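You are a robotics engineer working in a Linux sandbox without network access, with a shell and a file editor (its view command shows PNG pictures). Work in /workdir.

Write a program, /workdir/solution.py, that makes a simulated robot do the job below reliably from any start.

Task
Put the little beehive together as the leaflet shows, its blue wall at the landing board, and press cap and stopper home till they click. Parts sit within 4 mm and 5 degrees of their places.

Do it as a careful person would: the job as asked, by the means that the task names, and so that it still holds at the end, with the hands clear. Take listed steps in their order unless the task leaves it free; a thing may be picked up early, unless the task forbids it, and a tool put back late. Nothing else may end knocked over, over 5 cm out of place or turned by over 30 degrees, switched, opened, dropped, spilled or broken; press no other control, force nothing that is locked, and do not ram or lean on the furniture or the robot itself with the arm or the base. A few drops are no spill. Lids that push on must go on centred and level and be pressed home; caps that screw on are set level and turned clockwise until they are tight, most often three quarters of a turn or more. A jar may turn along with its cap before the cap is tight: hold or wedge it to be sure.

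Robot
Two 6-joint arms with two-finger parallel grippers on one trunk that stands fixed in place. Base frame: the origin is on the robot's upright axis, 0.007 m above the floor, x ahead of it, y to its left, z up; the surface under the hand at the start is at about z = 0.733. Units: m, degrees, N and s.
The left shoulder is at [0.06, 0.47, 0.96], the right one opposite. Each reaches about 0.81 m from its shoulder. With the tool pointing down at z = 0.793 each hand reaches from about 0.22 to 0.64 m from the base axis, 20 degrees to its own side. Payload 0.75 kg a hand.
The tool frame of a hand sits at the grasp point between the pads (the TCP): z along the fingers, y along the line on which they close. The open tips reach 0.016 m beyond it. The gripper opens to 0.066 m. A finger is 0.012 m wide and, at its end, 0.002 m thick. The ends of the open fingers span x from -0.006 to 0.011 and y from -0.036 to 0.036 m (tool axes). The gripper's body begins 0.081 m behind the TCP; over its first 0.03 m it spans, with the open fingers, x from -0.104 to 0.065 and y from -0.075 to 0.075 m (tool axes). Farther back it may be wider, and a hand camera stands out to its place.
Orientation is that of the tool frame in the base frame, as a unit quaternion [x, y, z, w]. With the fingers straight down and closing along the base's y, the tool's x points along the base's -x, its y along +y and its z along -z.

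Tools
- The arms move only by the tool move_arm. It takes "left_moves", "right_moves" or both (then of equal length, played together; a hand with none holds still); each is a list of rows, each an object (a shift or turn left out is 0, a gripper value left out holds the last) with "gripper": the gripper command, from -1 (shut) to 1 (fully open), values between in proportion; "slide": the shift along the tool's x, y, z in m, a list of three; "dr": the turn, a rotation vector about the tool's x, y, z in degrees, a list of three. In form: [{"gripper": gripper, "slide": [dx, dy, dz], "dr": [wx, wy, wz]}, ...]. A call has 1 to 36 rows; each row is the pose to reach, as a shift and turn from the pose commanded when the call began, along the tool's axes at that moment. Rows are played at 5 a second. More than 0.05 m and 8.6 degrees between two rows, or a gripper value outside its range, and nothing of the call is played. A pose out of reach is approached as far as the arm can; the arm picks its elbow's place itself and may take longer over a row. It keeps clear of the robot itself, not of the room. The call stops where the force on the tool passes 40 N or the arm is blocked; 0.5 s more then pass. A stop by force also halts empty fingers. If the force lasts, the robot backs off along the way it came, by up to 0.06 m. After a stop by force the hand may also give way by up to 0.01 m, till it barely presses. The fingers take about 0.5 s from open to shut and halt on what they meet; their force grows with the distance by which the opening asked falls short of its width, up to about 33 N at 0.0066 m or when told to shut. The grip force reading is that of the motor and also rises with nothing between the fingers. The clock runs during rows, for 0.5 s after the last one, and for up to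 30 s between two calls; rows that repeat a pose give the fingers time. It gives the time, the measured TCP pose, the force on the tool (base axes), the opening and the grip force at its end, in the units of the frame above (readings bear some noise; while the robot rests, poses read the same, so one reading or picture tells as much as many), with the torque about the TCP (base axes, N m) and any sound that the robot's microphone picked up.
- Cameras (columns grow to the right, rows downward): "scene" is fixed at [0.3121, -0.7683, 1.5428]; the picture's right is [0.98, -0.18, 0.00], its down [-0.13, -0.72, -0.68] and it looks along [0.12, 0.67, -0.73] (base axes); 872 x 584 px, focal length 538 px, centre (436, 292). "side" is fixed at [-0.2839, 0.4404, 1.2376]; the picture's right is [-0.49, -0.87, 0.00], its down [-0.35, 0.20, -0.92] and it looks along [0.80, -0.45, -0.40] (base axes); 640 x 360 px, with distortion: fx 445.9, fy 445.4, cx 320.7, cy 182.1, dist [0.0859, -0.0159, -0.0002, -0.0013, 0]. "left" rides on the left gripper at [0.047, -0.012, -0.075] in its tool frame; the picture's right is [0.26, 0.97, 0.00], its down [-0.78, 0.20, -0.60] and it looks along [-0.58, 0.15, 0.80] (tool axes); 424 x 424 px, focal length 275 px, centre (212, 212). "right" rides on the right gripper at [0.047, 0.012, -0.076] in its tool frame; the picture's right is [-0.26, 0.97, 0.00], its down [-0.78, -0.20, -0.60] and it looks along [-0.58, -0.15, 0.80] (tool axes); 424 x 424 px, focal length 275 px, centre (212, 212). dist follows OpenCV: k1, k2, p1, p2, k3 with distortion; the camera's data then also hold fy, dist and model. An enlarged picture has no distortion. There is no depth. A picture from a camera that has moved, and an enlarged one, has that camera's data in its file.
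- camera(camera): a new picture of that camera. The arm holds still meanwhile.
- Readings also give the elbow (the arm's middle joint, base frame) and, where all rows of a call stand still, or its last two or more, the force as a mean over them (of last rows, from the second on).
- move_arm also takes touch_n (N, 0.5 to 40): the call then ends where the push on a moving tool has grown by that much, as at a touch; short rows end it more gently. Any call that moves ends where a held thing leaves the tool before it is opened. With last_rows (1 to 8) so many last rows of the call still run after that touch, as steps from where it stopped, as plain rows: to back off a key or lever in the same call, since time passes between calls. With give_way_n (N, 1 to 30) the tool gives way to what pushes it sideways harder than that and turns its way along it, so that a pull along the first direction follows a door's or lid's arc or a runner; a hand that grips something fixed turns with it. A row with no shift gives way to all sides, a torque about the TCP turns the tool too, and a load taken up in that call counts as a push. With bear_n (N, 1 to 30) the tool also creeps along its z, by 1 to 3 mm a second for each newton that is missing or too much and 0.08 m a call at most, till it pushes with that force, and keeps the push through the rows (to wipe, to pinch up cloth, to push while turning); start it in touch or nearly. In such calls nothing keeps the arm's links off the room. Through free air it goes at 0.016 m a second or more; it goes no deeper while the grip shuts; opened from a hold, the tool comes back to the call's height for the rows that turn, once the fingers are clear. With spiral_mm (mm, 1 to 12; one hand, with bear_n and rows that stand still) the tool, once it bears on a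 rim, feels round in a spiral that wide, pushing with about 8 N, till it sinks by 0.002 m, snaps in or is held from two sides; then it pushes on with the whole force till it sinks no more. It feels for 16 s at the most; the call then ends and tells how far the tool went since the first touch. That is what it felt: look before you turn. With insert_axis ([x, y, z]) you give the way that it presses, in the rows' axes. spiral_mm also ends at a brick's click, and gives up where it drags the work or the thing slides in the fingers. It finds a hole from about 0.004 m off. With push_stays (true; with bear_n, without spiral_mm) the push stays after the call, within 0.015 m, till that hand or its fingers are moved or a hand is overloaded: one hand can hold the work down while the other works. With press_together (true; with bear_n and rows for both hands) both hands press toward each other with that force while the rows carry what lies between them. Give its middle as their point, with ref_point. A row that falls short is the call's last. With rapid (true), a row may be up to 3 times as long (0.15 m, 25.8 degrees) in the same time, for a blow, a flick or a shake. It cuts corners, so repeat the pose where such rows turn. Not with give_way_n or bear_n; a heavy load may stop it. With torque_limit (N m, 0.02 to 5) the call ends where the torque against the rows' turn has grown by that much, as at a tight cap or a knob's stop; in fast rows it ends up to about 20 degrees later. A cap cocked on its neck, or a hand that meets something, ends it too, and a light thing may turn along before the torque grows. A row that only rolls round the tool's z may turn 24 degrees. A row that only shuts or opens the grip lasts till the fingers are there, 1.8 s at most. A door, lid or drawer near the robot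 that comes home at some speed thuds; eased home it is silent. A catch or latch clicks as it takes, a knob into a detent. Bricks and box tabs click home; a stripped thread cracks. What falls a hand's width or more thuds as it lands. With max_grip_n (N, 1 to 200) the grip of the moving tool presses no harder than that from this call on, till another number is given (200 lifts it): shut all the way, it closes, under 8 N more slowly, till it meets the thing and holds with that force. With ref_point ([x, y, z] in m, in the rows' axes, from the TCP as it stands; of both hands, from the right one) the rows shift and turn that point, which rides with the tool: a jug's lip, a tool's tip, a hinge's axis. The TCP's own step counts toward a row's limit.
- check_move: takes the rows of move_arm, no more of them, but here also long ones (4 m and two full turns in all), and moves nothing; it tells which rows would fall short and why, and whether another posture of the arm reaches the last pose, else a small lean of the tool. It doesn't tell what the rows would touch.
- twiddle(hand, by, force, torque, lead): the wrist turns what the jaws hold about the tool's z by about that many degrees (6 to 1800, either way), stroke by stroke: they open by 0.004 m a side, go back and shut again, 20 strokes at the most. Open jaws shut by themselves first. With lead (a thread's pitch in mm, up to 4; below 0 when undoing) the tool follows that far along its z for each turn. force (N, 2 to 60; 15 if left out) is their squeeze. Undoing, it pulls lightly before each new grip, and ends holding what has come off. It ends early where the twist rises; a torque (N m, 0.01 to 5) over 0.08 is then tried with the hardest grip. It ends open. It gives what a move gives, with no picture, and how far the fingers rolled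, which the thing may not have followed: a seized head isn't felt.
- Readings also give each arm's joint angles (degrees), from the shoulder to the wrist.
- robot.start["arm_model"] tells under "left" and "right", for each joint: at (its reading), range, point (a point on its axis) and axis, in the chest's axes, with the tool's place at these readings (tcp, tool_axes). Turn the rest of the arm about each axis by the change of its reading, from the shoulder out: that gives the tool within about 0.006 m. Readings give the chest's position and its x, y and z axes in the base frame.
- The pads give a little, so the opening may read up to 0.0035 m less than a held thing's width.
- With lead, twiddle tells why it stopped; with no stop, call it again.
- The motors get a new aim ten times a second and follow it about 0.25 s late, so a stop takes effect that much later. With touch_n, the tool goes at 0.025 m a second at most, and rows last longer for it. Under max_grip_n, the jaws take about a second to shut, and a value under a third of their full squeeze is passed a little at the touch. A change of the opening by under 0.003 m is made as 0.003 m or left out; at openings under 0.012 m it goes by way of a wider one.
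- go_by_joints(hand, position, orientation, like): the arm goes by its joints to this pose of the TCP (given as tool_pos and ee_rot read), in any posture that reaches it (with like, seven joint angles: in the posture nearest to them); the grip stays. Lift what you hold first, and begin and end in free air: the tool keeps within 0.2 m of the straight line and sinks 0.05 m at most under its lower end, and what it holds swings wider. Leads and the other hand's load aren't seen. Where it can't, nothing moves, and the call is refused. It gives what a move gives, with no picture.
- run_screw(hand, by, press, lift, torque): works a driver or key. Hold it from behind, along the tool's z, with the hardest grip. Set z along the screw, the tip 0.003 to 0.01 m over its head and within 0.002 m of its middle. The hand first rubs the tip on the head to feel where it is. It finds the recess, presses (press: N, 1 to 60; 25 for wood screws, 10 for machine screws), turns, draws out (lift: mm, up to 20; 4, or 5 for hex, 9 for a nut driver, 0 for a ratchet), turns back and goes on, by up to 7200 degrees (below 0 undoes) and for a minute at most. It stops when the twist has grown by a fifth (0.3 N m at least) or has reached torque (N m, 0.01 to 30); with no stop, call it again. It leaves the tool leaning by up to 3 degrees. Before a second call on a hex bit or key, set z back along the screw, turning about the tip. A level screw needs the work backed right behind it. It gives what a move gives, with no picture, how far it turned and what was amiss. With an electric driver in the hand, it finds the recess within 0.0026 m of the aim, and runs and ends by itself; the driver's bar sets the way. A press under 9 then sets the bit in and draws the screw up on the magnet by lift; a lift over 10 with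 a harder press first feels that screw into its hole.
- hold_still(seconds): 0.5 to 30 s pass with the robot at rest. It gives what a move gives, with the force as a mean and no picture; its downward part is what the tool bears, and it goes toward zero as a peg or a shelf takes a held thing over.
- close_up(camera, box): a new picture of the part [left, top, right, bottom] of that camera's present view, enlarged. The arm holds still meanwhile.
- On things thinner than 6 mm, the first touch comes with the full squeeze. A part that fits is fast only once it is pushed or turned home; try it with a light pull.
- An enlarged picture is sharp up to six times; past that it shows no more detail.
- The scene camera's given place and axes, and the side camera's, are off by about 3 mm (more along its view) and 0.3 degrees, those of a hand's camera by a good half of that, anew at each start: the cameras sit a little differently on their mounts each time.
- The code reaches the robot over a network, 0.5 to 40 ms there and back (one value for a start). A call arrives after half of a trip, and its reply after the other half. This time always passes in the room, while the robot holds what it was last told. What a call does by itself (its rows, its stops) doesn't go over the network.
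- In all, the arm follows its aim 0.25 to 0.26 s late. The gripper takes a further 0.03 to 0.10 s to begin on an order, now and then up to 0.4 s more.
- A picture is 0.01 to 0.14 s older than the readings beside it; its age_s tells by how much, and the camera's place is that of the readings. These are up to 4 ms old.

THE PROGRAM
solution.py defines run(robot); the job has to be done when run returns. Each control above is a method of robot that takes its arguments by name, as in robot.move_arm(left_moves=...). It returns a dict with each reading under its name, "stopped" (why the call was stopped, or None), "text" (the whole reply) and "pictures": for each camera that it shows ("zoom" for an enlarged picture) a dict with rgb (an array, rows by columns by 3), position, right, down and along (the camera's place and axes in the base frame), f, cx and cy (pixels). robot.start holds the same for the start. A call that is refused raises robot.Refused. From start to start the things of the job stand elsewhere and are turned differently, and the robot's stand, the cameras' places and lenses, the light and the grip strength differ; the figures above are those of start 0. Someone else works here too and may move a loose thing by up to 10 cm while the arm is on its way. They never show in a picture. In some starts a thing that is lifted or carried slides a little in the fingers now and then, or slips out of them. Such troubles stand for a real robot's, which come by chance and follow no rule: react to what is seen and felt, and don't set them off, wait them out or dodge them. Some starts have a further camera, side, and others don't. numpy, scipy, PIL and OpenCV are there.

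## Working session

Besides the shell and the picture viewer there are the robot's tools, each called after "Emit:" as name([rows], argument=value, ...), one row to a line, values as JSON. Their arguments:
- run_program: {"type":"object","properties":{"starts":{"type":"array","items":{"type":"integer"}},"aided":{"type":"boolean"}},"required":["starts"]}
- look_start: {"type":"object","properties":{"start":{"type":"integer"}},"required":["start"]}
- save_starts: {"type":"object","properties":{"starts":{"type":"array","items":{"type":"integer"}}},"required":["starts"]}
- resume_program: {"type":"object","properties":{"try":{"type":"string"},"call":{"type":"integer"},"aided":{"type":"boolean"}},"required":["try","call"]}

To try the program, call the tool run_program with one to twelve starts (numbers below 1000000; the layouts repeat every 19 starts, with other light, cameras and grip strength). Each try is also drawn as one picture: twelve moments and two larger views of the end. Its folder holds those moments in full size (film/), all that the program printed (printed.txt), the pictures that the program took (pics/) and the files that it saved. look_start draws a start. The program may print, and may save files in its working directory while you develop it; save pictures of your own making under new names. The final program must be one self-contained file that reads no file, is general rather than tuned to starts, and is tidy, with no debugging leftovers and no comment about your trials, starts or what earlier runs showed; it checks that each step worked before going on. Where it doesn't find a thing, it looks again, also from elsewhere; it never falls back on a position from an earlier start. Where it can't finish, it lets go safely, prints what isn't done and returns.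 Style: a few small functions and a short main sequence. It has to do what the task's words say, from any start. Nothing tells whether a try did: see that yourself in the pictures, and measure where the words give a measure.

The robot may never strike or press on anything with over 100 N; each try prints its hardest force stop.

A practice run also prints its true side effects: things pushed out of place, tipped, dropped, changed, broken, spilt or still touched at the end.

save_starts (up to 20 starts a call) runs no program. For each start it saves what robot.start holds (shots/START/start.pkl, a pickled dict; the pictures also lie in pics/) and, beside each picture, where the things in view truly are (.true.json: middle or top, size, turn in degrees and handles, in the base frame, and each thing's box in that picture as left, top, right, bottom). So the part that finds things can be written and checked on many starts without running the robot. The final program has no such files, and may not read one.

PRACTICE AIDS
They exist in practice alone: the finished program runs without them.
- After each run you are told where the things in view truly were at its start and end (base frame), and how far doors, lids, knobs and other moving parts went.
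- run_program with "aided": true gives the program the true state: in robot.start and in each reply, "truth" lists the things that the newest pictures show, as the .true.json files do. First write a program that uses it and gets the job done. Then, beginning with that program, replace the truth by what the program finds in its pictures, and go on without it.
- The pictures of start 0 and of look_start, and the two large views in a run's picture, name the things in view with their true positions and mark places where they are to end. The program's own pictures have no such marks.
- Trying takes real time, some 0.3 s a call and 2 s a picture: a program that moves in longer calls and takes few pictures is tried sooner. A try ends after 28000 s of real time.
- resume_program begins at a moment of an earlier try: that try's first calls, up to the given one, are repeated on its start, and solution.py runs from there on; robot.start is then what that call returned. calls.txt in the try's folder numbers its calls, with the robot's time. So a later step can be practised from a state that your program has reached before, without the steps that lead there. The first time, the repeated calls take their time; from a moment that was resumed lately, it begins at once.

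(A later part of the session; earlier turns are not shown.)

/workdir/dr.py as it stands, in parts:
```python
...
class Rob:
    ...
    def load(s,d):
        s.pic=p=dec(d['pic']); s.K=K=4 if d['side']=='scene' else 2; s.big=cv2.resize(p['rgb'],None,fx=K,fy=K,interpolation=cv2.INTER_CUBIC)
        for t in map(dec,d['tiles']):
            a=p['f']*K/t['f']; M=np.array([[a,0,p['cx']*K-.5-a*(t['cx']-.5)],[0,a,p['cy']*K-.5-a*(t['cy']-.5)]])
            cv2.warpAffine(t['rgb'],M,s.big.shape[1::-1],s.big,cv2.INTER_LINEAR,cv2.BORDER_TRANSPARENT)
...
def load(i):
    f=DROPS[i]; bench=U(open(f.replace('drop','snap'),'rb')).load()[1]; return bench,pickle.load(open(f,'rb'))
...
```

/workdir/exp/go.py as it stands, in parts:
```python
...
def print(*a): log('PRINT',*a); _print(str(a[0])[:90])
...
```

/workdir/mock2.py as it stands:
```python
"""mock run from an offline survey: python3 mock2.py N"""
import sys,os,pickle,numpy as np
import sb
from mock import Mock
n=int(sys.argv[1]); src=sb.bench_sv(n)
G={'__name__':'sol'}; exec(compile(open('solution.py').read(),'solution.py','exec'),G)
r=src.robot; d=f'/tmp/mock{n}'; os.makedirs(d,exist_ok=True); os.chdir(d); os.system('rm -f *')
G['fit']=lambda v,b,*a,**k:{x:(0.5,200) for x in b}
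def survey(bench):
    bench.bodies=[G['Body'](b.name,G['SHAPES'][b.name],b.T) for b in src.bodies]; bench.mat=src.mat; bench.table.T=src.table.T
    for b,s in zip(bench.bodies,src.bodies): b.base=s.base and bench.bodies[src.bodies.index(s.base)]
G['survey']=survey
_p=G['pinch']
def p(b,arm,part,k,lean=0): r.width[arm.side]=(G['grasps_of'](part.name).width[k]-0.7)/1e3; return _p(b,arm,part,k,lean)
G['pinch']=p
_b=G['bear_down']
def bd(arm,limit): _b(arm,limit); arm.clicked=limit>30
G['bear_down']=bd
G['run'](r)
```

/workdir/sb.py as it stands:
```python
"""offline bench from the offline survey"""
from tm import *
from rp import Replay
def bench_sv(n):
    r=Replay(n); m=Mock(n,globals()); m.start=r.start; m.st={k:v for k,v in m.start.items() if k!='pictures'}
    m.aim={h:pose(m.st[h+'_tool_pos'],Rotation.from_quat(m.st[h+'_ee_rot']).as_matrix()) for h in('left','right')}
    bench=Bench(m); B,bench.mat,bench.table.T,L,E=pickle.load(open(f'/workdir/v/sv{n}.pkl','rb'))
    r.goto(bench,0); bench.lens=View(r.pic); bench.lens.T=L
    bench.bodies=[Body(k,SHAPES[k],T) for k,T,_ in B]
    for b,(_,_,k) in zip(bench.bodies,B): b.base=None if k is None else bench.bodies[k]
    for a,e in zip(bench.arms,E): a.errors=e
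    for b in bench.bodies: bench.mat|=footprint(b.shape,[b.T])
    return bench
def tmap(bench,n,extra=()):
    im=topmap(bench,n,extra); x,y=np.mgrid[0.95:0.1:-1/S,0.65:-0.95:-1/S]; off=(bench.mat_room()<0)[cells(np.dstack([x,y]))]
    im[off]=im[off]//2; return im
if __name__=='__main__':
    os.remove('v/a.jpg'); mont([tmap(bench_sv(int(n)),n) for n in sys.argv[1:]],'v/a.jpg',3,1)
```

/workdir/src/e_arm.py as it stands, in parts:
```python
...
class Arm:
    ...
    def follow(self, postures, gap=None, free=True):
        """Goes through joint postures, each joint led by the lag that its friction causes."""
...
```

```bash
cd /workdir; export OMP_NUM_THREADS=1 OPENBLAS_NUM_THREADS=1; (time python3 mock2.py 5 > /tmp/m5.txt 2>&1) 2>&1 | grep real & (time python3 mock2.py 12 > /tmp/m12.txt 2>&1) 2>&1 | grep real; wait; tail -5 /tmp/m5.txt /tmp/m12.txt; cat lq
```

```text
real	0m34.908s
real	0m43.165s
#!/bin/bash
# lq RUN [from [to]]: short log
awk -v a=${2:-0} -v b=${3:-99999} '{n=substr($1,2)+0} n>=a&&n<=b' runs/$1/log.txt | sed 's/,\? \?"[a-z]* joints allow[^"]*"//' | grep -v "move_arm \[\]\|\] settle\|\] find\|\] glance\|SEIZE\|  down \| press \|\] look .* 0\.[2-9][0-9]/" | sed 's/ at \[.*//; s/  */ /g; s/ call [0-9]* clock.*//; s/ cpu.*//; s/\(\.[0-9]\)[0-9]\{3,\}/\1/g' | cut -c1-${W:-150}tail: option used in invalid context -- 5
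```

```bash
cd /workdir && tail -n 5 /tmp/m5.txt; tail -n 5 /tmp/m12.txt; df -h /workdir | tail -1; du -sh runs
```

```text
missing []
missing []
/dev/vda        252G   13G   69G  16% /
8.2G	runs
```

Emit:
run_program(starts=[115,116,117,118,119,120])

```text
start 115: the program ran to its end; ended at 717 s after 946 calls; force stops 0; side effects: none; picture: runs/034_start115/film.png
truly, at the start (base frame, m): hive floor middle [0.597, 0.237, 0.804], turned -86.0 degrees; blue front wall middle [0.569, 0.512, 0.795], turned -70.0 degrees; white back wall middle [0.616, 0.529, 0.795], turned -70.0 degrees; end wall middle [0.526, 0.496, 0.795], turned -70.0 degrees; end wall middle [0.487, 0.482, 0.795], turned -70.0 degrees; yellow entrance slide middle [0.383, -0.024, 0.739], turned 63.0 degrees; green vent slide middle [0.479, 0.088, 0.739], turned -163.0 degrees; comb frame middle [0.299, 0.531, 0.785], turned -70.0 degrees; comb frame middle [0.314, 0.49, 0.785], turned -70.0 degrees; comb frame middle [0.329, 0.449, 0.785], turned -70.0 degrees; comb frame middle [0.345, 0.407, 0.785], turned -70.0 degrees; black feeder middle [0.361, 0.363, 0.785], turned -70.0 degrees; sugar slab middle [0.377, 0.32, 0.78], turned -70.0 degrees; crown board middle [0.471, -0.195, 0.748], turned -97.0 degrees; queen cage middle [0.457, 0.179, 0.771], turned 165.0 degrees; hive roof middle [0.646, -0.07, 0.77], turned -77.0 degrees
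truly, at the end (base frame, m): hive floor middle [0.509, 0.254, 0.804], turned -132.0 degrees; blue front wall middle [0.472, 0.286, 0.819], turned -132.0 degrees; white back wall middle [0.566, 0.202, 0.819], turned 48.0 degrees; end wall middle [0.587, 0.321, 0.819], turned -42.0 degrees; end wall middle [0.453, 0.169, 0.819], turned -42.0 degrees; yellow entrance slide middle [0.461, 0.296, 0.806], turned -132.0 degrees; green vent slide middle [0.577, 0.192, 0.806], turned 48.0 degrees; comb frame middle [0.299, 0.531, 0.785], turned -70.0 degrees; comb frame middle [0.314, 0.49, 0.785], turned -70.0 degrees; comb frame middle [0.329, 0.449, 0.785], turned -70.0 degrees; comb frame middle [0.345, 0.407, 0.785], turned -70.0 degrees; black feeder middle [0.474, 0.19, 0.819], turned -132.0 degrees; sugar slab middle [0.472, 0.19, 0.818], turned -132.0 degrees; crown board middle [0.471, -0.195, 0.748], turned -97.0 degrees; queen cage middle [0.435, 0.023, 0.771], turned 166.0 degrees; hive roof middle [0.646, -0.07, 0.77], turned -77.0 degrees
the slab does not sit right
the fingers do not get round the slab
the fingers do not get round the slab
the fingers do not get round the slab
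the fingers do not get round the slab
the fingers missed the slab
the fingers do not get round the slab
missing ['slab', 'frame', 'frame']

start 116: the program ran to its end; ended at 616 s after 784 calls; force stops 0; side effects: none; picture: runs/034_start116/film.png
truly, at the start (base frame, m): hive floor middle [0.547, -0.325, 0.811], turned 78.0 degrees; blue front wall middle [0.633, -0.023, 0.802], turned -88.0 degrees; white back wall middle [0.683, -0.022, 0.802], turned -88.0 degrees; end wall middle [0.587, -0.025, 0.802], turned -88.0 degrees; end wall middle [0.545, -0.026, 0.802], turned -88.0 degrees; yellow entrance slide middle [0.344, -0.403, 0.746], turned 160.0 degrees; green vent slide middle [0.415, -0.266, 0.746], turned -98.0 degrees; comb frame middle [0.407, 0.186, 0.792], turned -95.0 degrees; comb frame middle [0.403, 0.142, 0.792], turned -95.0 degrees; comb frame middle [0.4, 0.098, 0.792], turned -95.0 degrees; comb frame middle [0.396, 0.055, 0.792], turned -95.0 degrees; black feeder middle [0.392, 0.008, 0.792], turned -95.0 degrees; sugar slab middle [0.388, -0.038, 0.787], turned -95.0 degrees; crown board middle [0.336, -0.582, 0.755], turned -98.0 degrees; queen cage middle [0.472, -0.154, 0.778], turned 105.0 degrees; hive roof middle [0.527, -0.672, 0.777], turned -103.0 degrees
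truly, at the end (base frame, m): hive floor middle [0.542, -0.392, 0.811], turned 57.0 degrees; blue front wall middle [0.583, -0.419, 0.826], turned 57.0 degrees; white back wall middle [0.478, -0.35, 0.826], turned -123.0 degrees; end wall middle [0.475, -0.469, 0.826], turned -33.0 degrees; end wall middle [0.586, -0.3, 0.826], turned 147.0 degrees; yellow entrance slide middle [0.726, -0.261, 0.746], turned -4.0 degrees; green vent slide middle [0.466, -0.342, 0.813], turned -123.0 degrees; comb frame middle [0.407, 0.186, 0.792], turned -95.0 degrees; comb frame middle [0.403, 0.142, 0.792], turned -95.0 degrees; comb frame middle [0.4, 0.098, 0.792], turned -95.0 degrees; comb frame middle [0.396, 0.055, 0.792], turned -95.0 degrees; black feeder middle [0.569, -0.325, 0.826], turned -123.0 degrees; sugar slab middle [0.57, -0.324, 0.825], turned -123.0 degrees; crown board middle [0.336, -0.582, 0.755], turned -98.0 degrees; queen cage middle [0.472, -0.154, 0.778], turned 105.0 degrees; hive roof middle [0.527, -0.672, 0.777], turned -103.0 degrees
the slab does not sit right
the slab is out of reach
the slab is out of reach
the slab is out of reach
the slab is out of reach
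the slab is out of reach
the slab is out of reach
missing ['slab', 'frame', 'frame']

start 117: the program ran to its end; ended at 1275 s after 1568 calls; force stops 0; side effects: none; picture: runs/034_start117/film.png
truly, at the start (base frame, m): hive floor middle [0.524, -0.027, 0.8], turned -106.0 degrees; blue front wall middle [0.615, 0.24, 0.791], turned -95.0 degrees; white back wall middle [0.665, 0.236, 0.791], turned -95.0 degrees; end wall middle [0.569, 0.244, 0.791], turned -95.0 degrees; end wall middle [0.527, 0.248, 0.791], turned -95.0 degrees; yellow entrance slide middle [0.366, -0.055, 0.735], turned 157.0 degrees; green vent slide middle [0.291, 0.028, 0.778], turned -98.0 degrees; comb frame middle [0.443, 0.386, 0.781], turned -104.0 degrees; comb frame middle [0.432, 0.343, 0.781], turned -104.0 degrees; comb frame middle [0.421, 0.301, 0.781], turned -104.0 degrees; comb frame middle [0.41, 0.258, 0.781], turned -104.0 degrees; black feeder middle [0.516, 0.481, 0.775], turned -48.0 degrees; sugar slab middle [0.387, 0.168, 0.776], turned -104.0 degrees; crown board middle [0.253, -0.294, 0.744], turned -103.0 degrees; queen cage middle [0.235, -0.148, 0.767], turned 87.0 degrees; hive roof middle [0.479, -0.336, 0.766], turned -131.0 degrees
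truly, at the end (base frame, m): hive floor middle [0.414, -0.116, 0.8], turned -118.0 degrees; blue front wall middle [0.37, -0.092, 0.815], turned -118.0 degrees; white back wall middle [0.481, -0.151, 0.815], turned 62.0 degrees; end wall middle [0.474, -0.033, 0.815], turned -28.0 degrees; end wall middle [0.378, -0.211, 0.815], turned -28.0 degrees; yellow entrance slide middle [0.358, -0.085, 0.802], turned -118.0 degrees; green vent slide middle [0.494, -0.158, 0.802], turned 62.0 degrees; comb frame middle [0.459, -0.059, 0.815], turned 62.0 degrees; comb frame middle [0.41, -0.152, 0.815], turned -118.0 degrees; comb frame middle [0.442, -0.091, 0.815], turned -118.0 degrees; comb frame middle [0.427, -0.122, 0.815], turned -118.0 degrees; black feeder middle [0.394, -0.184, 0.815], turned 62.0 degrees; sugar slab middle [0.392, -0.184, 0.814], turned -118.0 degrees; crown board middle [0.425, -0.123, 0.869], turned -118.0 degrees; queen cage middle [0.433, -0.108, 0.845], turned -16.0 degrees; hive roof middle [0.427, -0.122, 0.889], turned 62.0 degrees
the roof is not where it was
the frame does not sit right
missing []

start 118: the program ran to its end; ended at 279 s after 312 calls; force stops 0; side effects: none; picture: runs/034_start118/film.png
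truly, at the start (base frame, m): hive floor middle [0.557, -0.064, 0.817], turned -86.0 degrees; blue front wall middle [0.606, 0.207, 0.808], turned -78.0 degrees; white back wall middle [0.655, 0.218, 0.808], turned -78.0 degrees; end wall middle [0.561, 0.197, 0.808], turned -78.0 degrees; end wall middle [0.52, 0.188, 0.808], turned -78.0 degrees; yellow entrance slide middle [0.451, -0.142, 0.753], turned 97.0 degrees; green vent slide middle [0.377, -0.229, 0.753], turned 148.0 degrees; comb frame middle [0.375, 0.353, 0.798], turned -86.0 degrees; comb frame middle [0.379, 0.309, 0.798], turned -86.0 degrees; comb frame middle [0.382, 0.265, 0.798], turned -86.0 degrees; comb frame middle [0.385, 0.222, 0.798], turned -86.0 degrees; black feeder middle [0.388, 0.175, 0.798], turned -86.0 degrees; sugar slab middle [0.391, 0.129, 0.794], turned -86.0 degrees; crown board middle [0.406, -0.41, 0.761], turned -90.0 degrees; queen cage middle [0.713, -0.127, 0.785], turned 139.0 degrees; hive roof middle [0.639, -0.433, 0.784], turned 169.0 degrees
truly, at the end (base frame, m): hive floor middle [0.501, -0.177, 0.817], turned -83.0 degrees; blue front wall middle [0.606, 0.207, 0.808], turned -78.0 degrees; white back wall middle [0.655, 0.218, 0.808], turned -78.0 degrees; end wall middle [0.561, 0.197, 0.808], turned -78.0 degrees; end wall middle [0.52, 0.188, 0.808], turned -78.0 degrees; yellow entrance slide middle [0.57, -0.601, 0.753], turned 36.0 degrees; green vent slide middle [0.425, -0.57, 0.753], turned 88.0 degrees; comb frame middle [0.375, 0.353, 0.798], turned -86.0 degrees; comb frame middle [0.379, 0.309, 0.798], turned -86.0 degrees; comb frame middle [0.382, 0.265, 0.798], turned -86.0 degrees; comb frame middle [0.385, 0.222, 0.798], turned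 -86.0 degrees; black feeder middle [0.388, 0.175, 0.798], turned -86.0 degrees; sugar slab middle [0.391, 0.129, 0.794], turned -86.0 degrees; crown board middle [0.406, -0.41, 0.761], turned -90.0 degrees; queen cage middle [0.713, -0.127, 0.785], turned 139.0 degrees; hive roof middle [0.639, -0.433, 0.784], turned 169.0 degrees
the white wall is out of reach
the white wall is out of reach
the white wall is out of reach
the white wall is out of reach
the white wall is out of reach
the white wall is out of reach
the white wall is out of reach
missing ['white wall', 'blue wall', 'end wall']

start 119: the program ran to its end; ended at 1216 s after 1528 calls; force stops 0; side effects: none; picture: runs/034_start119/film.png
truly, at the start (base frame, m): hive floor middle [0.608, -0.164, 0.809], turned -77.0 degrees; blue front wall middle [0.667, 0.112, 0.8], turned -118.0 degrees; white back wall middle [0.711, 0.088, 0.8], turned -118.0 degrees; end wall middle [0.626, 0.133, 0.8], turned -118.0 degrees; end wall middle [0.589, 0.153, 0.8], turned -118.0 degrees; yellow entrance slide middle [0.421, -0.314, 0.75], turned -129.0 degrees; green vent slide middle [0.331, -0.127, 0.76], turned 62.0 degrees; comb frame middle [0.458, 0.269, 0.79], turned -102.0 degrees; comb frame middle [0.449, 0.225, 0.79], turned -102.0 degrees; comb frame middle [0.44, 0.182, 0.79], turned -102.0 degrees; comb frame middle [0.431, 0.139, 0.79], turned -102.0 degrees; black feeder middle [0.474, 0.354, 0.784], turned -136.0 degrees; sugar slab middle [0.412, 0.048, 0.786], turned -102.0 degrees; crown board middle [0.358, -0.556, 0.753], turned -94.0 degrees; queen cage middle [0.437, -0.175, 0.777], turned 110.0 degrees; hive roof middle [0.577, -0.522, 0.776], turned -110.0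 degrees
truly, at the end (base frame, m): hive floor middle [0.483, -0.232, 0.809], turned -111.0 degrees; blue front wall middle [0.437, -0.214, 0.824], turned -111.0 degrees; white back wall middle [0.554, -0.26, 0.824], turned 69.0 degrees; end wall middle [0.533, -0.142, 0.824], turned -21.0 degrees; yellow entrance slide middle [0.424, -0.208, 0.812], turned -111.0 degrees; comb frame middle [0.521, -0.171, 0.824], turned 68.0 degrees; comb frame middle [0.483, -0.269, 0.824], turned -111.0 degrees; comb frame middle [0.507, -0.204, 0.824], turned -111.0 degrees; comb frame middle [0.495, -0.236, 0.824], turned -111.0 degrees; black feeder middle [0.471, -0.303, 0.824], turned 68.0 degrees; sugar slab middle [0.474, -0.304, 0.824], turned 68.0 degrees; crown board middle [0.496, -0.237, 0.878], turned -111.0 degrees; queen cage middle [0.503, -0.221, 0.855], turned 70.0 degrees; hive roof middle [0.496, -0.236, 0.899], turned -111.0 degrees; slide stand middle [0.368, -0.117, 0.755], turned -102.0 degrees; frame stand middle [0.435, 0.159, 0.752], turned -102.0 degrees
missing []

start 120: the program ran to its end; ended at 1324 s after 1553 calls; force stops 0; side effects: none; picture: runs/034_start120/film.png
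truly, at the start (base frame, m): hive floor middle [0.581, -0.172, 0.8], turned -14.0 degrees; blue front wall middle [0.649, 0.095, 0.791], turned -121.0 degrees; white back wall middle [0.692, 0.069, 0.791], turned -121.0 degrees; end wall middle [0.61, 0.119, 0.791], turned -121.0 degrees; end wall middle [0.574, 0.141, 0.791], turned -121.0 degrees; yellow entrance slide middle [0.331, -0.064, 0.736], turned 154.0 degrees; green vent slide middle [0.43, -0.068, 0.751], turned -95.0 degrees; comb frame middle [0.454, 0.29, 0.781], turned -105.0 degrees; comb frame middle [0.443, 0.248, 0.781], turned -105.0 degrees; comb frame middle [0.432, 0.205, 0.781], turned -105.0 degrees; comb frame middle [0.42, 0.163, 0.781], turned -105.0 degrees; black feeder middle [0.409, 0.117, 0.781], turned -105.0 degrees; sugar slab middle [0.397, 0.073, 0.777], turned -105.0 degrees; crown board middle [0.316, -0.466, 0.744], turned -105.0 degrees; queen cage middle [0.302, -0.189, 0.768], turned -14.0 degrees; hive roof middle [0.51, -0.503, 0.767], turned -94.0 degrees
truly, at the end (base frame, m): hive floor middle [0.502, -0.267, 0.8], turned 3.0 degrees; blue front wall middle [0.505, -0.317, 0.815], turned 3.0 degrees; white back wall middle [0.499, -0.191, 0.815], turned -177.0 degrees; end wall middle [0.4, -0.259, 0.815], turned -87.0 degrees; end wall middle [0.602, -0.249, 0.815], turned 93.0 degrees; yellow entrance slide middle [0.506, -0.331, 0.803], turned 3.0 degrees; green vent slide middle [0.498, -0.176, 0.803], turned -177.0 degrees; comb frame middle [0.432, -0.257, 0.815], turned 3.0 degrees; comb frame middle [0.537, -0.252, 0.815], turned -177.0 degrees; comb frame middle [0.467, -0.255, 0.815], turned 3.0 degrees; comb frame middle [0.502, -0.253, 0.815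], turned 3.0 degrees; black feeder middle [0.572, -0.249, 0.815], turned -177.0 degrees; sugar slab middle [0.574, -0.248, 0.815], turned 3.0 degrees; crown board middle [0.502, -0.253, 0.869], turned 3.0 degrees; queen cage middle [0.485, -0.254, 0.846], turned -25.0 degrees; hive roof middle [0.5, -0.254, 0.89], turned -178.0 degrees
the yellow slide is out of reach
stopped in row 1 (right hand): the held thing left the tool; the commanded pose is now the
the slab does not sit right
the slab is out of reach
missing []
```

```bash
cd /workdir; for s in 115 116 117 119 120; do echo == $s; grep "SEATED" runs/034_start$s/log.txt | sed 's/  */ /g' | awk '{$2="";$3=""; print}' | cut -c1-75 | grep -v "wall\|XX"; done | paste - - | cut -c1-150
```

```text
== 115	[582   yellow slide [ 0.4 -0.5 -0.5] [-0. -0.7 0. ] False
[632   green slide [-0. 0.3 -0.1] [0.3 0.8 0.4] False	[691   feeder [-2.2 -3.5 2.7] [ 2.4 1.9 -0.5] False
[778   slab [ 0.3 -1.8 6.1] [-0.1 -0.9 -0.6] False	== 116
[553   yellow slide [ 0.5 0.8 -0.2] [-1. -0.5 0.1] False	[604   green slide [0.7 0. 0.3] [-0.7 -0.3 -0. ] False
[661   feeder [-1.7 0.1 -1.7] [ 0.9 -1.3 -0.3] False	[719   slab [-0.5 -1.3 4.6] [-1.5 -0.2 -0.3] False
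== 117	[710   yellow slide [ 0.8 0.3 -0.4] [-0.1 -0.8 0. ] False
[772   green slide [-0.2 0. -0.7] [-0. 0.2 -0.1] False	[843   feeder [-0.9 0.6 -0.9] [ 0.6 -0.1 0.6] False
[918   slab [ 1.3 -0.4 0.7] [-0.6 -0.3 0. ] False	[973   frame [ 0.5 -1.8 1.3] [1.4 1.7 0.1] False
[1073   frame [ 1.8 0.3 -0.8] [ 0.3 -0.3 -0. ] False	[1145   frame [-1.5 -0.1 -0.3] [ 0.3 0.1 -0. ] False
[1216   frame [-0.3 -0.8 -0.6] [ 0.2 0.2 -0.1] False	[1289   frame [-1. 0.7 -0.5] [ 0.2 -0.1 -0.3] False
[1344   crown board [-0.1 -1.8 -0.4] [-0.4 -0.2 0. ] False	[1389   cage [-0.6 1.3 -0.9] [0.1 1.1 0.1] False
[1444   stopper [ 0.1 0.4 -0.6] [-0. 0.3 -0. ] True	[1505   cap [-0.4 -1.4 0. ] [0.2 0.2 0. ] True
[1567   roof [-0.7 0.9 2.1] [-0.1 -0.3 -0. ] False	== 119
[685   yellow slide [-0.9 0.4 0.6] [-0.5 -1.5 -0.4] False	[756   green slide [-0.1 0.2 -0.2] [0. 0.3 0.3] False
[828   feeder [ 0.9 -0.7 -1. ] [ 0.3 -0.1 -0. ] False	[888   slab [-0. -2.8 1.2] [ 0.4 0.8 -1.3] False
[967   frame [ 0.3 -0.3 -0.6] [-0.1 0.1 -0.4] False	[1045   frame [ 1.1 0.1 -0.4] [-1.1 0.6 0. ] False
[1123   frame [ 0. -1.5 -0.3] [-0.1 0.1 -0.3] False	[1205   frame [-0.6 -1. -0.5] [ 0.2 0.1 -0.2] False
[1259   crown board [-0.5 1.1 -0.7] [-0. -0.1 0. ] False	[1312   cage [ 0.5 -0. -0.6] [0.8 0.2 0.1] False
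[1362   stopper [ 0. -0.4 -0.8] [-0.6 0.1 -0.1] True	[1428   cap [0.6 0.3 0.1] [ 0.2 0.1 -0.3] True
[1481   roof [-0.5 -0. 1.6] [ 0. -0.2 0. ] False	== 120
[652   yellow slide [-0.6 -0.2 0.1] [ 0.3 -0.5 -0.1] False	[806   green slide [ 0.3 -0.1 -0.3] [-0.2 0.1 -0.8] False
[887   feeder [-1.1 -1. -0.6] [ 0.1 -0.4 -0.2] False	[947   slab [ 2.3 1.2 -0.3] [-1.8 2.9 0.2] False
[1025   frame [-0.5 0.6 -0.1] [-0. 0.7 -0.1] False	[1108   frame [ 0.5 -0.3 -0.3] [ 0. 0.5 -0.1] False
[1184   frame [-1.2 1.1 -0.1] [ 0.1 1.3 -0.3] False	[1263   frame [ 0.8 0.4 -0.1] [-0. 0.1 -0.1] False
[1310   crown board [-0.5 0.5 0.1] [-0. 0.3 0.1] False	[1354   cage [-0.6 1.6 -0.6] [0.9 0.1 0.2] False
[1401   stopper [-0.3 1.5 -0.7] [ 0.2 -0.4 0.3] True	[1452   cap [ 0. -1.4 0.4] [-0.4 0.3 0.1] True
[1503   roof [-0.6 0.2 1.5] [-0.1 -0.2 -0.1] False	
```

```bash
cd /workdir && grep -n "SNAP" runs/034_start116/log.txt | cut -c1-70 | head -12; ./lq 034_start118 | tail -n 50 | head -n 32
```

```text
43:[81 107] SNAP FILL 0 white wall call 81 clock 59.2
106:[251 298] SNAP FILL 1 blue wall call 251 clock 188.8
149:[339 406] SNAP FILL 2 end wall call 339 clock 283.9
201:[410 470] SNAP FILL 3 end wall call 410 clock 336.5
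237:[463 517] SNAP FILL 4 yellow slide call 463 clock 372.5
291:[553 615] SNAP FILL 5 green slide call 553 clock 462.3
325:[604 665] SNAP FILL 6 feeder call 604 clock 496.4
364:[661 715] SNAP FILL 7 slab call 661 clock 534.5
408:[725 774] SNAP FILL 7 slab call 725 clock 581.2
413:[730 778] SNAP FILL 7 slab call 730 clock 581.2
418:[735 782] SNAP FILL 7 slab call 735 clock 581.2
423:[740 786] SNAP FILL 7 slab call 740 clock 581.2
[88 110] SNAP FILL 0 white wall
[88 118] drag plan floor merit 34.7 from 318.3 [ -47.5 -126.4 -3.7] 15 of 15 try 0 49056 ['yellow slide', 'green slide', 'cap']
[88 118] SET_ASIDE green slide
[93 127] PINCH right green slide lean 0
[122 152] SET_ASIDE yellow slide
[124 155] PINCH right yellow slide lean 0
[143 180] PINCH left yellow slide lean 0
[162 203] PINCH right yellow slide lean 0
[194 244] SET_ASIDE cap
[195 245] PINCH right cap lean 0
[221 270] PINCH right floor lean 0
[234 283] pulled [-12.4 -6.7 1. ] gap 27.7 lead 5.0 short (-1-3j)
[243 294] pulled [12. 10. -3.2] gap 27.7 lead 4.6 short (7-11j)
[252 306] pulled [11.3 6.3 -6.7] gap 27.7 lead 14.3 short (13+3j)
[261 317] pulled [10.8 5.5 -6.6] gap 27.7 lead 5.0 short (6+0j)
[278 333] DRAGGED [-7.4 12.7 0.5 0. 0. 6.4]
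[279 339] PRINT the white wall is out of reach
[279 339] RECOVER
[285 345] SNAP FILL 0 white wall
[287 352] PRINT the white wall is out of reach
[287 352] RECOVER
[290 355] SNAP FILL 0 white wall
[292 364] PRINT the white wall is out of reach
[292 364] RECOVER
[295 366] SNAP FILL 0 white wall
[297 373] PRINT the white wall is out of reach
[297 373] RECOVER
[300 375] SNAP FILL 0 white wall
[302 383] PRINT the white wall is out of reach
[302 383] RECOVER
[305 385] SNAP FILL 0 white wall
[307 392] PRINT the white wall is out of reach
```

```bash
cd /workdir && awk '{n=substr($1,2)+0} n>=463&&n<=553' runs/034_start116/log.txt | sed 's/  */ /g; s/ cpu.*//' | grep -v "move_arm \[\]" | cut -c1-190; cat lk.py
```

```text
[463 517] look end wall 0.39/307 moved [-0. 0. 0. -0. -0. 0.] 3 views all 0.43
[463 517] SEATED end wall [ 0.2 -0.2 -0. ] [ 0. -0.1 0.1] False
[463 517] SNAP FILL 4 yellow slide call 463 clock 372.5
[465 518] look yellow slide 0.38/245 moved [-0. 0.1 0.2 -0.7 -0.6 0.1] 2 views all 0.40
[465 520] PINCH right yellow slide lean 0 at [ 0. -2.5 74. ] z [-0. -0.9 -0.5] y [ 1. 0. -0.] 44.0 q [ 26. 25.5 118.2 -16.1 49.7 -31.9]
[466 524] move_arm ['the left upper arm leant on something, up to 9 N']
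[469 526] look yellow slide 0.45/255 moved [ 0. 0.2 0.7 -0.4 0.2 0. ] 3 views all 0.42
[470 526] move_arm ['the left upper arm leant on something, up to 9 N']
[474 528] look yellow slide 0.49/228 moved [-0.2 0.1 0.3 -0.1 0.1 -0. ] 4 views all 0.38
[474 528] settle right 0 calls miss 0.58 [-0.6 -0. -2.7 -0.1 0.2 -0.3]
[475 529] move_arm ['the left upper arm leant on something, up to 9 N']
[475 529] settle right 0 calls miss 0.60 [ 0.6 -0.6 0.3 0.4 -0.2 0. ]
[476 530] move_arm ['the left upper arm leant on something, up to 17 N']
[476 530] SEIZE right gap 42.9
[477 531] move_arm ['the left upper arm leant on something, up to 17 N']
[479 532] look yellow slide 0.49/183 moved [ 0.7 -0.7 -1.5 1.2 -0.7 0.5] 2 views all 0.48
[480 537] move_arm ['the left upper arm leant on something, up to 10 N']
[480 537] PINCH left yellow slide lean 0 at [15. -1.5 27. ] z [1. 0. 0.] y [-0. -1. 0.] 3.0 q [-25.1 22.3 93.8 -62.4 47.6 -1.8]
[481 541] move_arm ['the left upper arm leant on something, up to 10 N']
[486 543] look yellow slide 0.44/609 moved [ 0.4 0.7 0.2 -0.9 -0.7 -0.2] 5 views all 0.35
[491 546] look yellow slide 0.44/468 moved [ 0. -0. 0.2 0. -0. 0.1] 4 views all 0.36
[491 546] settle left 0 calls miss 0.25 [ 0.1 -1.3 -1.3 0.2 -0.2 0. ]
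[492 547] settle left 0 calls miss 0.69 [-0.4 0.9 -0.1 0.2 -0. -0.2]
[493 548] SEIZE left gap 1.9
[497 556] PINCH right yellow slide lean 0 at [ 0. -12.5 72. ] z [ 0. 0. -1.] y [1. 0. 0.] 15.0 q [ 66. 43.4 60.4 -74.2 42.1 -43.1]
[503 562] look yellow slide 0.47/370 moved [ 1.1 -0.3 -0.3 -0.5 0.2 -0. ] left [ 0.7 -0. 0.3 -0.1 0.1 0.1] 5 views all 0.34
[508 565] look yellow slide 0.50/279 moved [-0. -0.3 -0.2 -0.1 0. -0.2] 4 views all 0.34
[508 565] settle right 0 calls miss 0.40 [ 0.3 2.9 0.2 -0.1 0.3 0.1]
[511 567] settle right 2 calls miss 1.46 [-0. -1. 2. 0.3 0.1 0.1]
[512 568] SEIZE right gap 14.8
[515 575] move_arm ['the left upper arm leant on something, up to 10 N']
[515 575] SET_IN right yellow slide at [ 0. -14.3 71. ] z [-0. 0. -1.] y [ 1. -0. 0.]
[516 582] move_arm ['the left upper arm leant on something, up to 11 N']
[517 585] move_arm ['the left upper arm leant on something, up to 12 N']
[522 588] look yellow slide 0.38/453 moved [-0.5 -0.9 0.2 -0.5 0.2 -0.2] right [-0.5 0. 0.1 0. 0. 0.1] 5 views all 0.40
[523 590] move_arm ['the left upper arm leant on something, up to 12 N']
[527 592] look yellow slide 0.41/233 moved [ 2.5 -0.1 -1. -0.2 -1.7 0. ] 4 views all 0.41
[528 594] move_arm ['the left upper arm leant on something, up to 12 N']
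[529 595] move_arm ['the left upper arm leant on something, up to 12 N']
[530 596] move_arm ['the left upper arm leant on something, up to 10 N']
[531 597] move_arm ['the left upper arm leant on something, up to 10 N']
[532 597] move_arm ['the left upper arm leant on something, up to 12 N']
[533 598] move_arm ['the left upper arm leant on something, up to 13 N']
[534 599] move_arm ['the left upper arm leant on something, up to 12 N']
[534 599] settle right 7 calls miss 1.44 [-0.8 -0.3 -1. 0.2 0.1 0.1]
[535 601] move_arm ['the left upper arm leant on something, up to 11 N']
[539 603] look yellow slide 0.39/228 moved [ 1.2 -0.5 -0.8 -0.5 -0.9 0.3] 4 views all 0.41
[539 603] mouth [ 2.4 -1.7 42.1 0.4 0. 0.1] -5.723144257555894 [0. 0.]
[540 606] move_arm ['the left upper arm leant on something, up to 12 N']
[544 608] look yellow slide 0.35/200 moved [-0.5 -0. -0.3 0.1 0.3 0.3] 4 views all 0.42
[544 608] down [ 0.8 -2.6 26.6 0.9 1.2 -0.1] [ 0.8 -0.6 2.2]
[545 610] move_arm ['the left upper arm leant on something, up to 11 N', 'heard: thud']
[546 611] move_arm ['the left upper arm leant on something, up to 12 N']
[550 613] look yellow slide 0.13/37 moved [ -1. 3.1 -26.8 -1.8 -1.7 0.1] 4 views all 0.43
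[553 615] look yellow slide 0.13/25 moved [ 0. 0.1 -0. -0.1 0. 0. ] 3 views all 0.42
[553 615] SEATED yellow slide [ 0.5 0.8 -0.2] [-1. -0.5 0.1] False
[553 615] SNAP FILL 5 green slide call 553 clock 462.3
"""python3 lk.py RUNDIR [call numbers...] : overlays of looks"""
from dev import *
import os
def load(f):
    d=pickle.load(open(f,'rb')); V=[]
    for v in d['views']: V.append(View(dict(rgb=cv2.imdecode(v['rgb'],1),f=v['f'],cx=v['c'][0]+.5,cy=v['c'][1]+.5,right=0,down=0,along=0),v['T']))
    B=[Body(n,SHAPES[n],T) for n,T,_ in d['bodies']]; R=[]; k=0
    for n,T in d['robot']:
        R.append(Body(n,FINGERS[(-1,1)[k%2]] if n=='finger' else PALM if n=='palm' else LINK,T)); k+=n=='finger'
    return V,B,R,d
if __name__=='__main__':
    ims=[]
    for a in sys.argv[2:]:
        n,_,which=a.partition(':')
        V,B,R,d=load(f'{glob.glob("runs/"+sys.argv[1])[0]}/look{int(n):04d}.pkl')
        for k,v in enumerate(V):
            if which and str(k) not in which: continue
            im=overlay(v,B,R,spacing=4)
            if im.shape[1]>500: im=cv2.resize(im[:,144:728],(424,424),interpolation=cv2.INTER_AREA)
            ims.append(im)
    if os.path.exists('v/a.jpg'): os.remove('v/a.jpg')
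    mont(ims,'v/a.jpg',3 if len(ims)>4 else 2,float(os.environ.get('K',1)))
```

```bash
cd /workdir && grep -c "leant\|struck\|knock" runs/0*/log.txt | grep -v ":0"; cat runs/0*/log.txt | grep "move_arm \[" | sed 's/^[^]]*\] //; s/[0-9]\+/N/g' | sort | uniq -c | sort -rn | head -20; grep -m3 -B3 leant runs/034_start116/log.txt | cut -c1-200; python3 lk.py 034_start116 539 544
```

```text
runs/034_start116/log.txt:137
    590 move_arm ["right joints allow a turn about the tool's z of: [N.N, -N.N]"]
    279 move_arm ["left joints allow a turn about the tool's z of: [N.N, -N.N]"]
    136 move_arm ['the left upper arm leant on something, up to N N']
     33 move_arm ['stops so far: N, the hardest at N N']
     11 move_arm ['heard: thud']
      7 move_arm ['heard: snap']
      3 move_arm ["right joints allow a turn about the tool's z of: [N.N, -N.N]", 'stopped in row N (right hand): the force on the tool passed its limit at N N (the readings are from after the stop); the commanded pose is now the measured one']
      2 move_arm ['stops so far: N, the hardest at N N', 'stopped in row N (right hand): the force on the tool passed its limit at N N (the readings are from after the stop); the commanded pose is now the measured one']
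      2 move_arm ['stopped in row N (right hand): the held thing left the tool; the commanded pose is now the measured one']
      2 move_arm ['stopped in row N (left hand): the held thing left the tool; the commanded pose is now the measured one']
      2 move_arm ['heard: thud, thud']
      2 move_arm ["right joints allow a turn about the tool's z of: [N.N, -N.N]", 'heard: thud']
      2 move_arm ["right joints allow a turn about the tool's z of: [N.N, -N.N]", 'heard: snap']
      1 move_arm ['the left upper arm leant on something, up to N N', 'heard: thud']
      1 move_arm ['right hand out of reach, approached as far as the arm can: row N (row N: joint N at its end (N is at the shoulder); short by N.N m and N.N degrees)', 'stopped in row N (right hand): the held thing left the tool; the commanded pose is now the measured one']
      1 move_arm ['heard: thud, thud, thud']
      1 move_arm ["left joints allow a turn about the tool's z of: [N.N, -N.N]", 'stopped in row N (left hand): the force on the tool passed its limit at N N (the readings are from after the stop); the commanded pose is now the measured one']
      1 move_arm ["left hand out of reach, approached as far as the arm can: row N (row N: the arm can't take that pose from this posture; short by N.N m and N.N degrees)", "left joints allow a turn about the tool's z of: [N.N, -N.N]"]
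[301 363] settle right 0 calls miss 0.13 [ 0.9  0.3 -0.2  0.1  0.1  0.3]
[302 364] settle right 0 calls miss 0.91 [ 0.9 -0.5  0.9 -0.3  0.   0.1]
[303 365] SEIZE right gap 9.1
[306 373] move_arm ['the left upper arm leant on something, up to 5 N']
[306 373] SET_IN right blue wall at [ 0.3 -0.  95.9] z [ 0.3  0.  -1. ] y [-0.  1. -0.]
[307 381] move_arm ['the left upper arm leant on something, up to 7 N']
[308 382] move_arm ['the left upper arm leant on something, up to 7 N']
```

View /workdir/runs/034_start116/film.png

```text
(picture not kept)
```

```bash
cd /workdir && cat > /tmp/t.py <<'EOF'
import pickle,numpy as np,json,glob
np.set_printoptions(precision=1,suppress=True)
f=open('runs/034_start116/follow.pkl','rb')
while True:
    try: d=pickle.load(f)
    except EOFError: break
    if d['side']=='left' and d['q1'][1]<0: print(d['n'],np.degrees(d['q1']),d['ja'],d['F'],np.degrees(d['bands'][:3]).ravel())
for j in sorted(glob.glob('runs/034_start116/pics/000*.json')): d=json.load(open(j)); print(j,d['position'],d['along'])
EOF
python3 /tmp/t.py; ls runs/034_start116/film runs/034_start116/pics | head -30; grep -n leant runs/034_start116/log.txt | cut -d' ' -f1 | cut -d[ -f2 | tr '\n' ' ' | cut -c1-600
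```

```text
1 [-65.7 -25.9 115.2   0.   71.9   0.1] [65.8, -25.7, 0.0, 115.1, -0.1, 71.9, -0.1] [ 2.  -4.   3.5] [0.  0.1 0.  0.8 0.  0.3]
70 [-29.5  -4.5  90.5  -0.9  94.7   0.4] [29.5, -4.4, 0.0, 90.5, 0.9, 94.7, -0.3] [-5.2  2.4 -4.2] [ 0.3  0.1 -0.8  0.7  0.2  0.3]
81 [-65.9 -25.7 115.3  -0.1  72.4   0.5] [65.9, -25.5, 0.0, 115.2, 0.1, 72.4, -0.6] [ 3.1 -4.8  4.3] [ 0.6  0.  -0.1  0.4  0.6  0.4]
306 [-64.9 -26.7 115.3  -0.8  72.4   1.9] [64.9, -26.5, 0.0, 115.1, 0.8, 72.6, -1.9] [ 2.8 -6.9  2.3] [-0.1  0.   0.7  0.7  0.   0.4]
515 [-65.1 -26.7 115.2  -0.2  72.4   0.5] [65.2, -26.5, 0.0, 115.1, 0.1, 72.4, -0.3] [ 3.9 -6.3  1.7] [0.2 0.1 0.5 0.7 0.2 0.3]
runs/034_start116/pics/000_left.json [0.2409, 0.0053, 1.1144] [0.5708, 0.1614, -0.8051]
runs/034_start116/pics/000_right.json [0.2457, -0.3207, 1.1517] [0.5683, -0.1562, -0.8079]
runs/034_start116/pics/000_scene.json [0.4376, 0.3432, 1.7163] [-0.0138, -0.5008, -0.8655]
runs/034_start116/pics/000_side.json [-0.4317, -1.6602, 1.6393] [0.453, 0.7718, -0.4462]
runs/034_start116/film:
00_0s.png
01_19s.png
02_43s.png
03_85s.png
04_110s.png
05_144s.png
06_179s.png
07_231s.png
08_294s.png
09_420s.png
10_524s.png
11_616s.png

runs/034_start116/pics:
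000_left.json
000_left.png
000_right.json
000_right.png
000_scene.json
000_scene.png
000_side.json
000_side.png
004_scene.json
004_scene.png
005_zoom.json
005_zoom.png
006_zoom.json
006_zoom.png
007_zoom.json
306 307 308 314 319 320 321 326 331 332 341 345 349 350 351 352 353 360 361 362 367 372 373 374 375 376 377 378 383 388 389 390 391 392 397 402 403 413 418 422 423 424 425 426 433 438 443 444 445 450 455 456 466 470 475 476 477 480 481 515 516 517 523 528 529 530 531 532 533 534 535 540 545 546 556 561 566 567 568 573 578 583 584 585 586 591 596 597 607 612 617 618 619 620 628 629 634 635 640 641 642 643 648 653 654 664 669 674 675 676 684 685 690 695 696 697 698 699 700 701 706 711 712 720 721 753 758 762 763 764 765 766 767 768 775 776 784 
```

View /workdir/v/a.jpg

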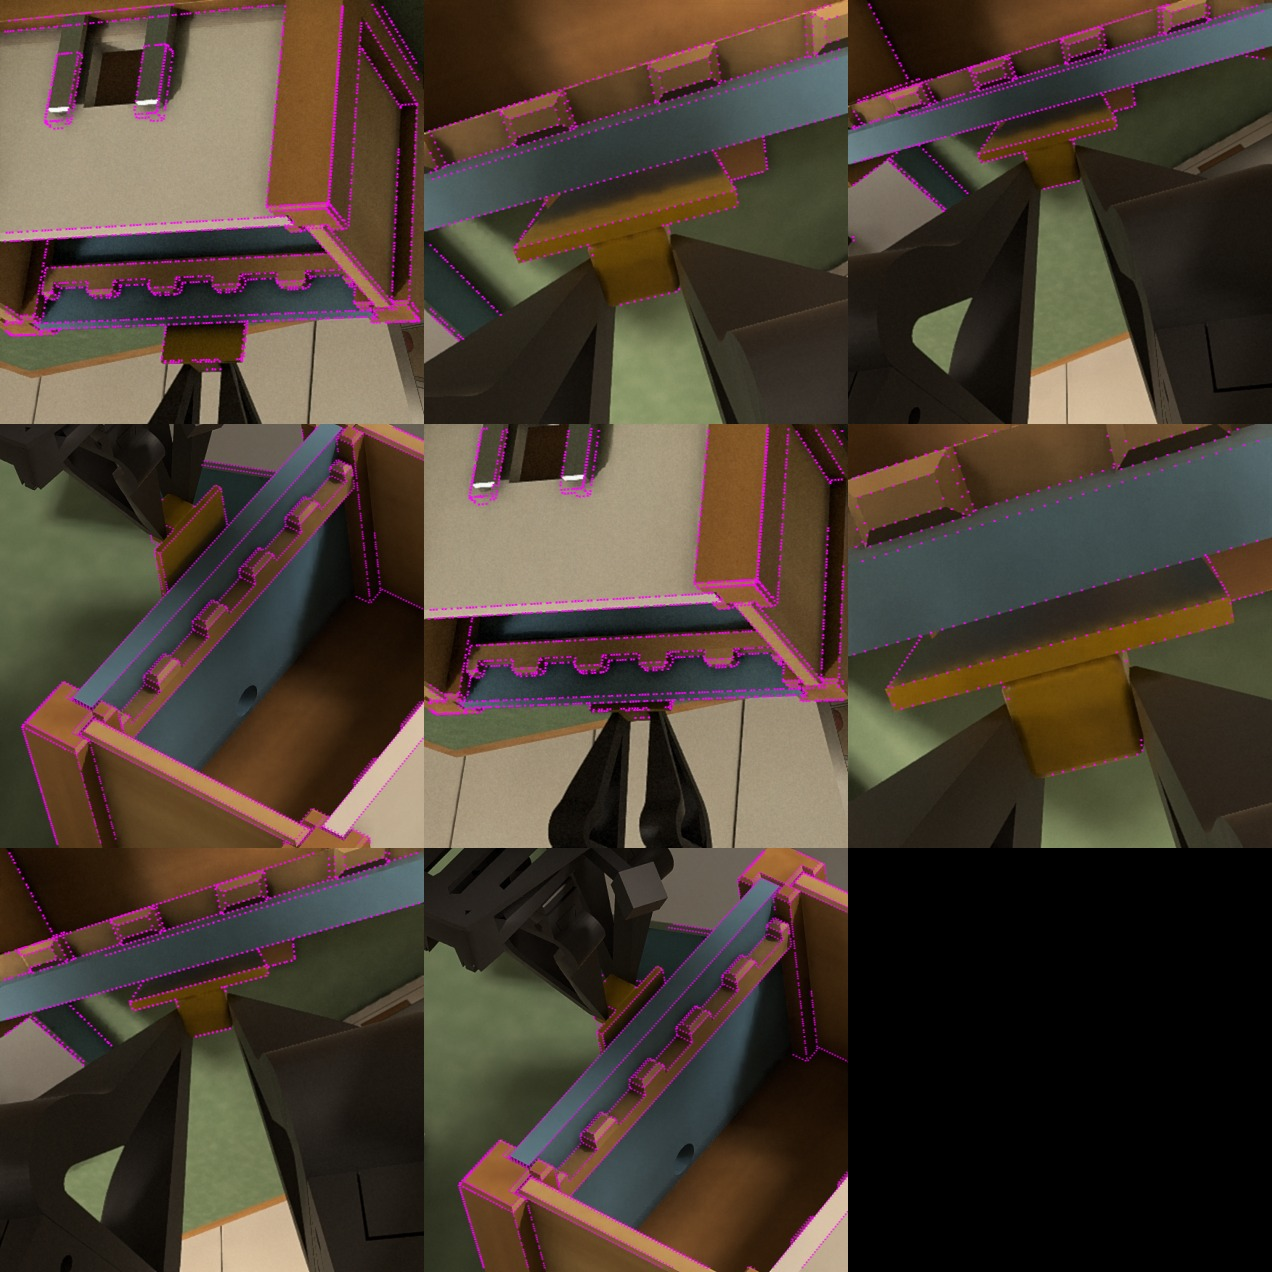

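```bash
cd /workdir && cat > /tmp/t.py <<'EOF'
from PIL import Image
import glob,json
fs=['runs/034_start116/pics/000_side.png']+[f for f in sorted(glob.glob('runs/034*/pics/000_side.png')) if '116' not in f][:1]+['start0/pics/000_side.png']+sorted(glob.glob('shots/*/pics/000_side.png'))[3:4]
W=Image.new('RGB',(1280,720))
for k,f in enumerate(fs):
    im=Image.open(f); print(f,im.size,json.load(open(f.replace('side.png','scene.json')))['position']); W.paste(im.resize((640,360)),(k%2*640,k//2*360))
W.save('v/a.jpg',quality=88)
EOF
python3 /tmp/t.py
```

```text
runs/034_start116/pics/000_side.png (640, 360) [0.4376, 0.3432, 1.7163]
runs/034_start115/pics/000_side.png (640, 360) [0.3945, -0.4635, 1.687]
start0/pics/000_side.png (640, 360) [0.3121, -0.7683, 1.5428]
shots/11/pics/000_side.png (640, 360) [0.2173, 0.931, 1.6571]
```

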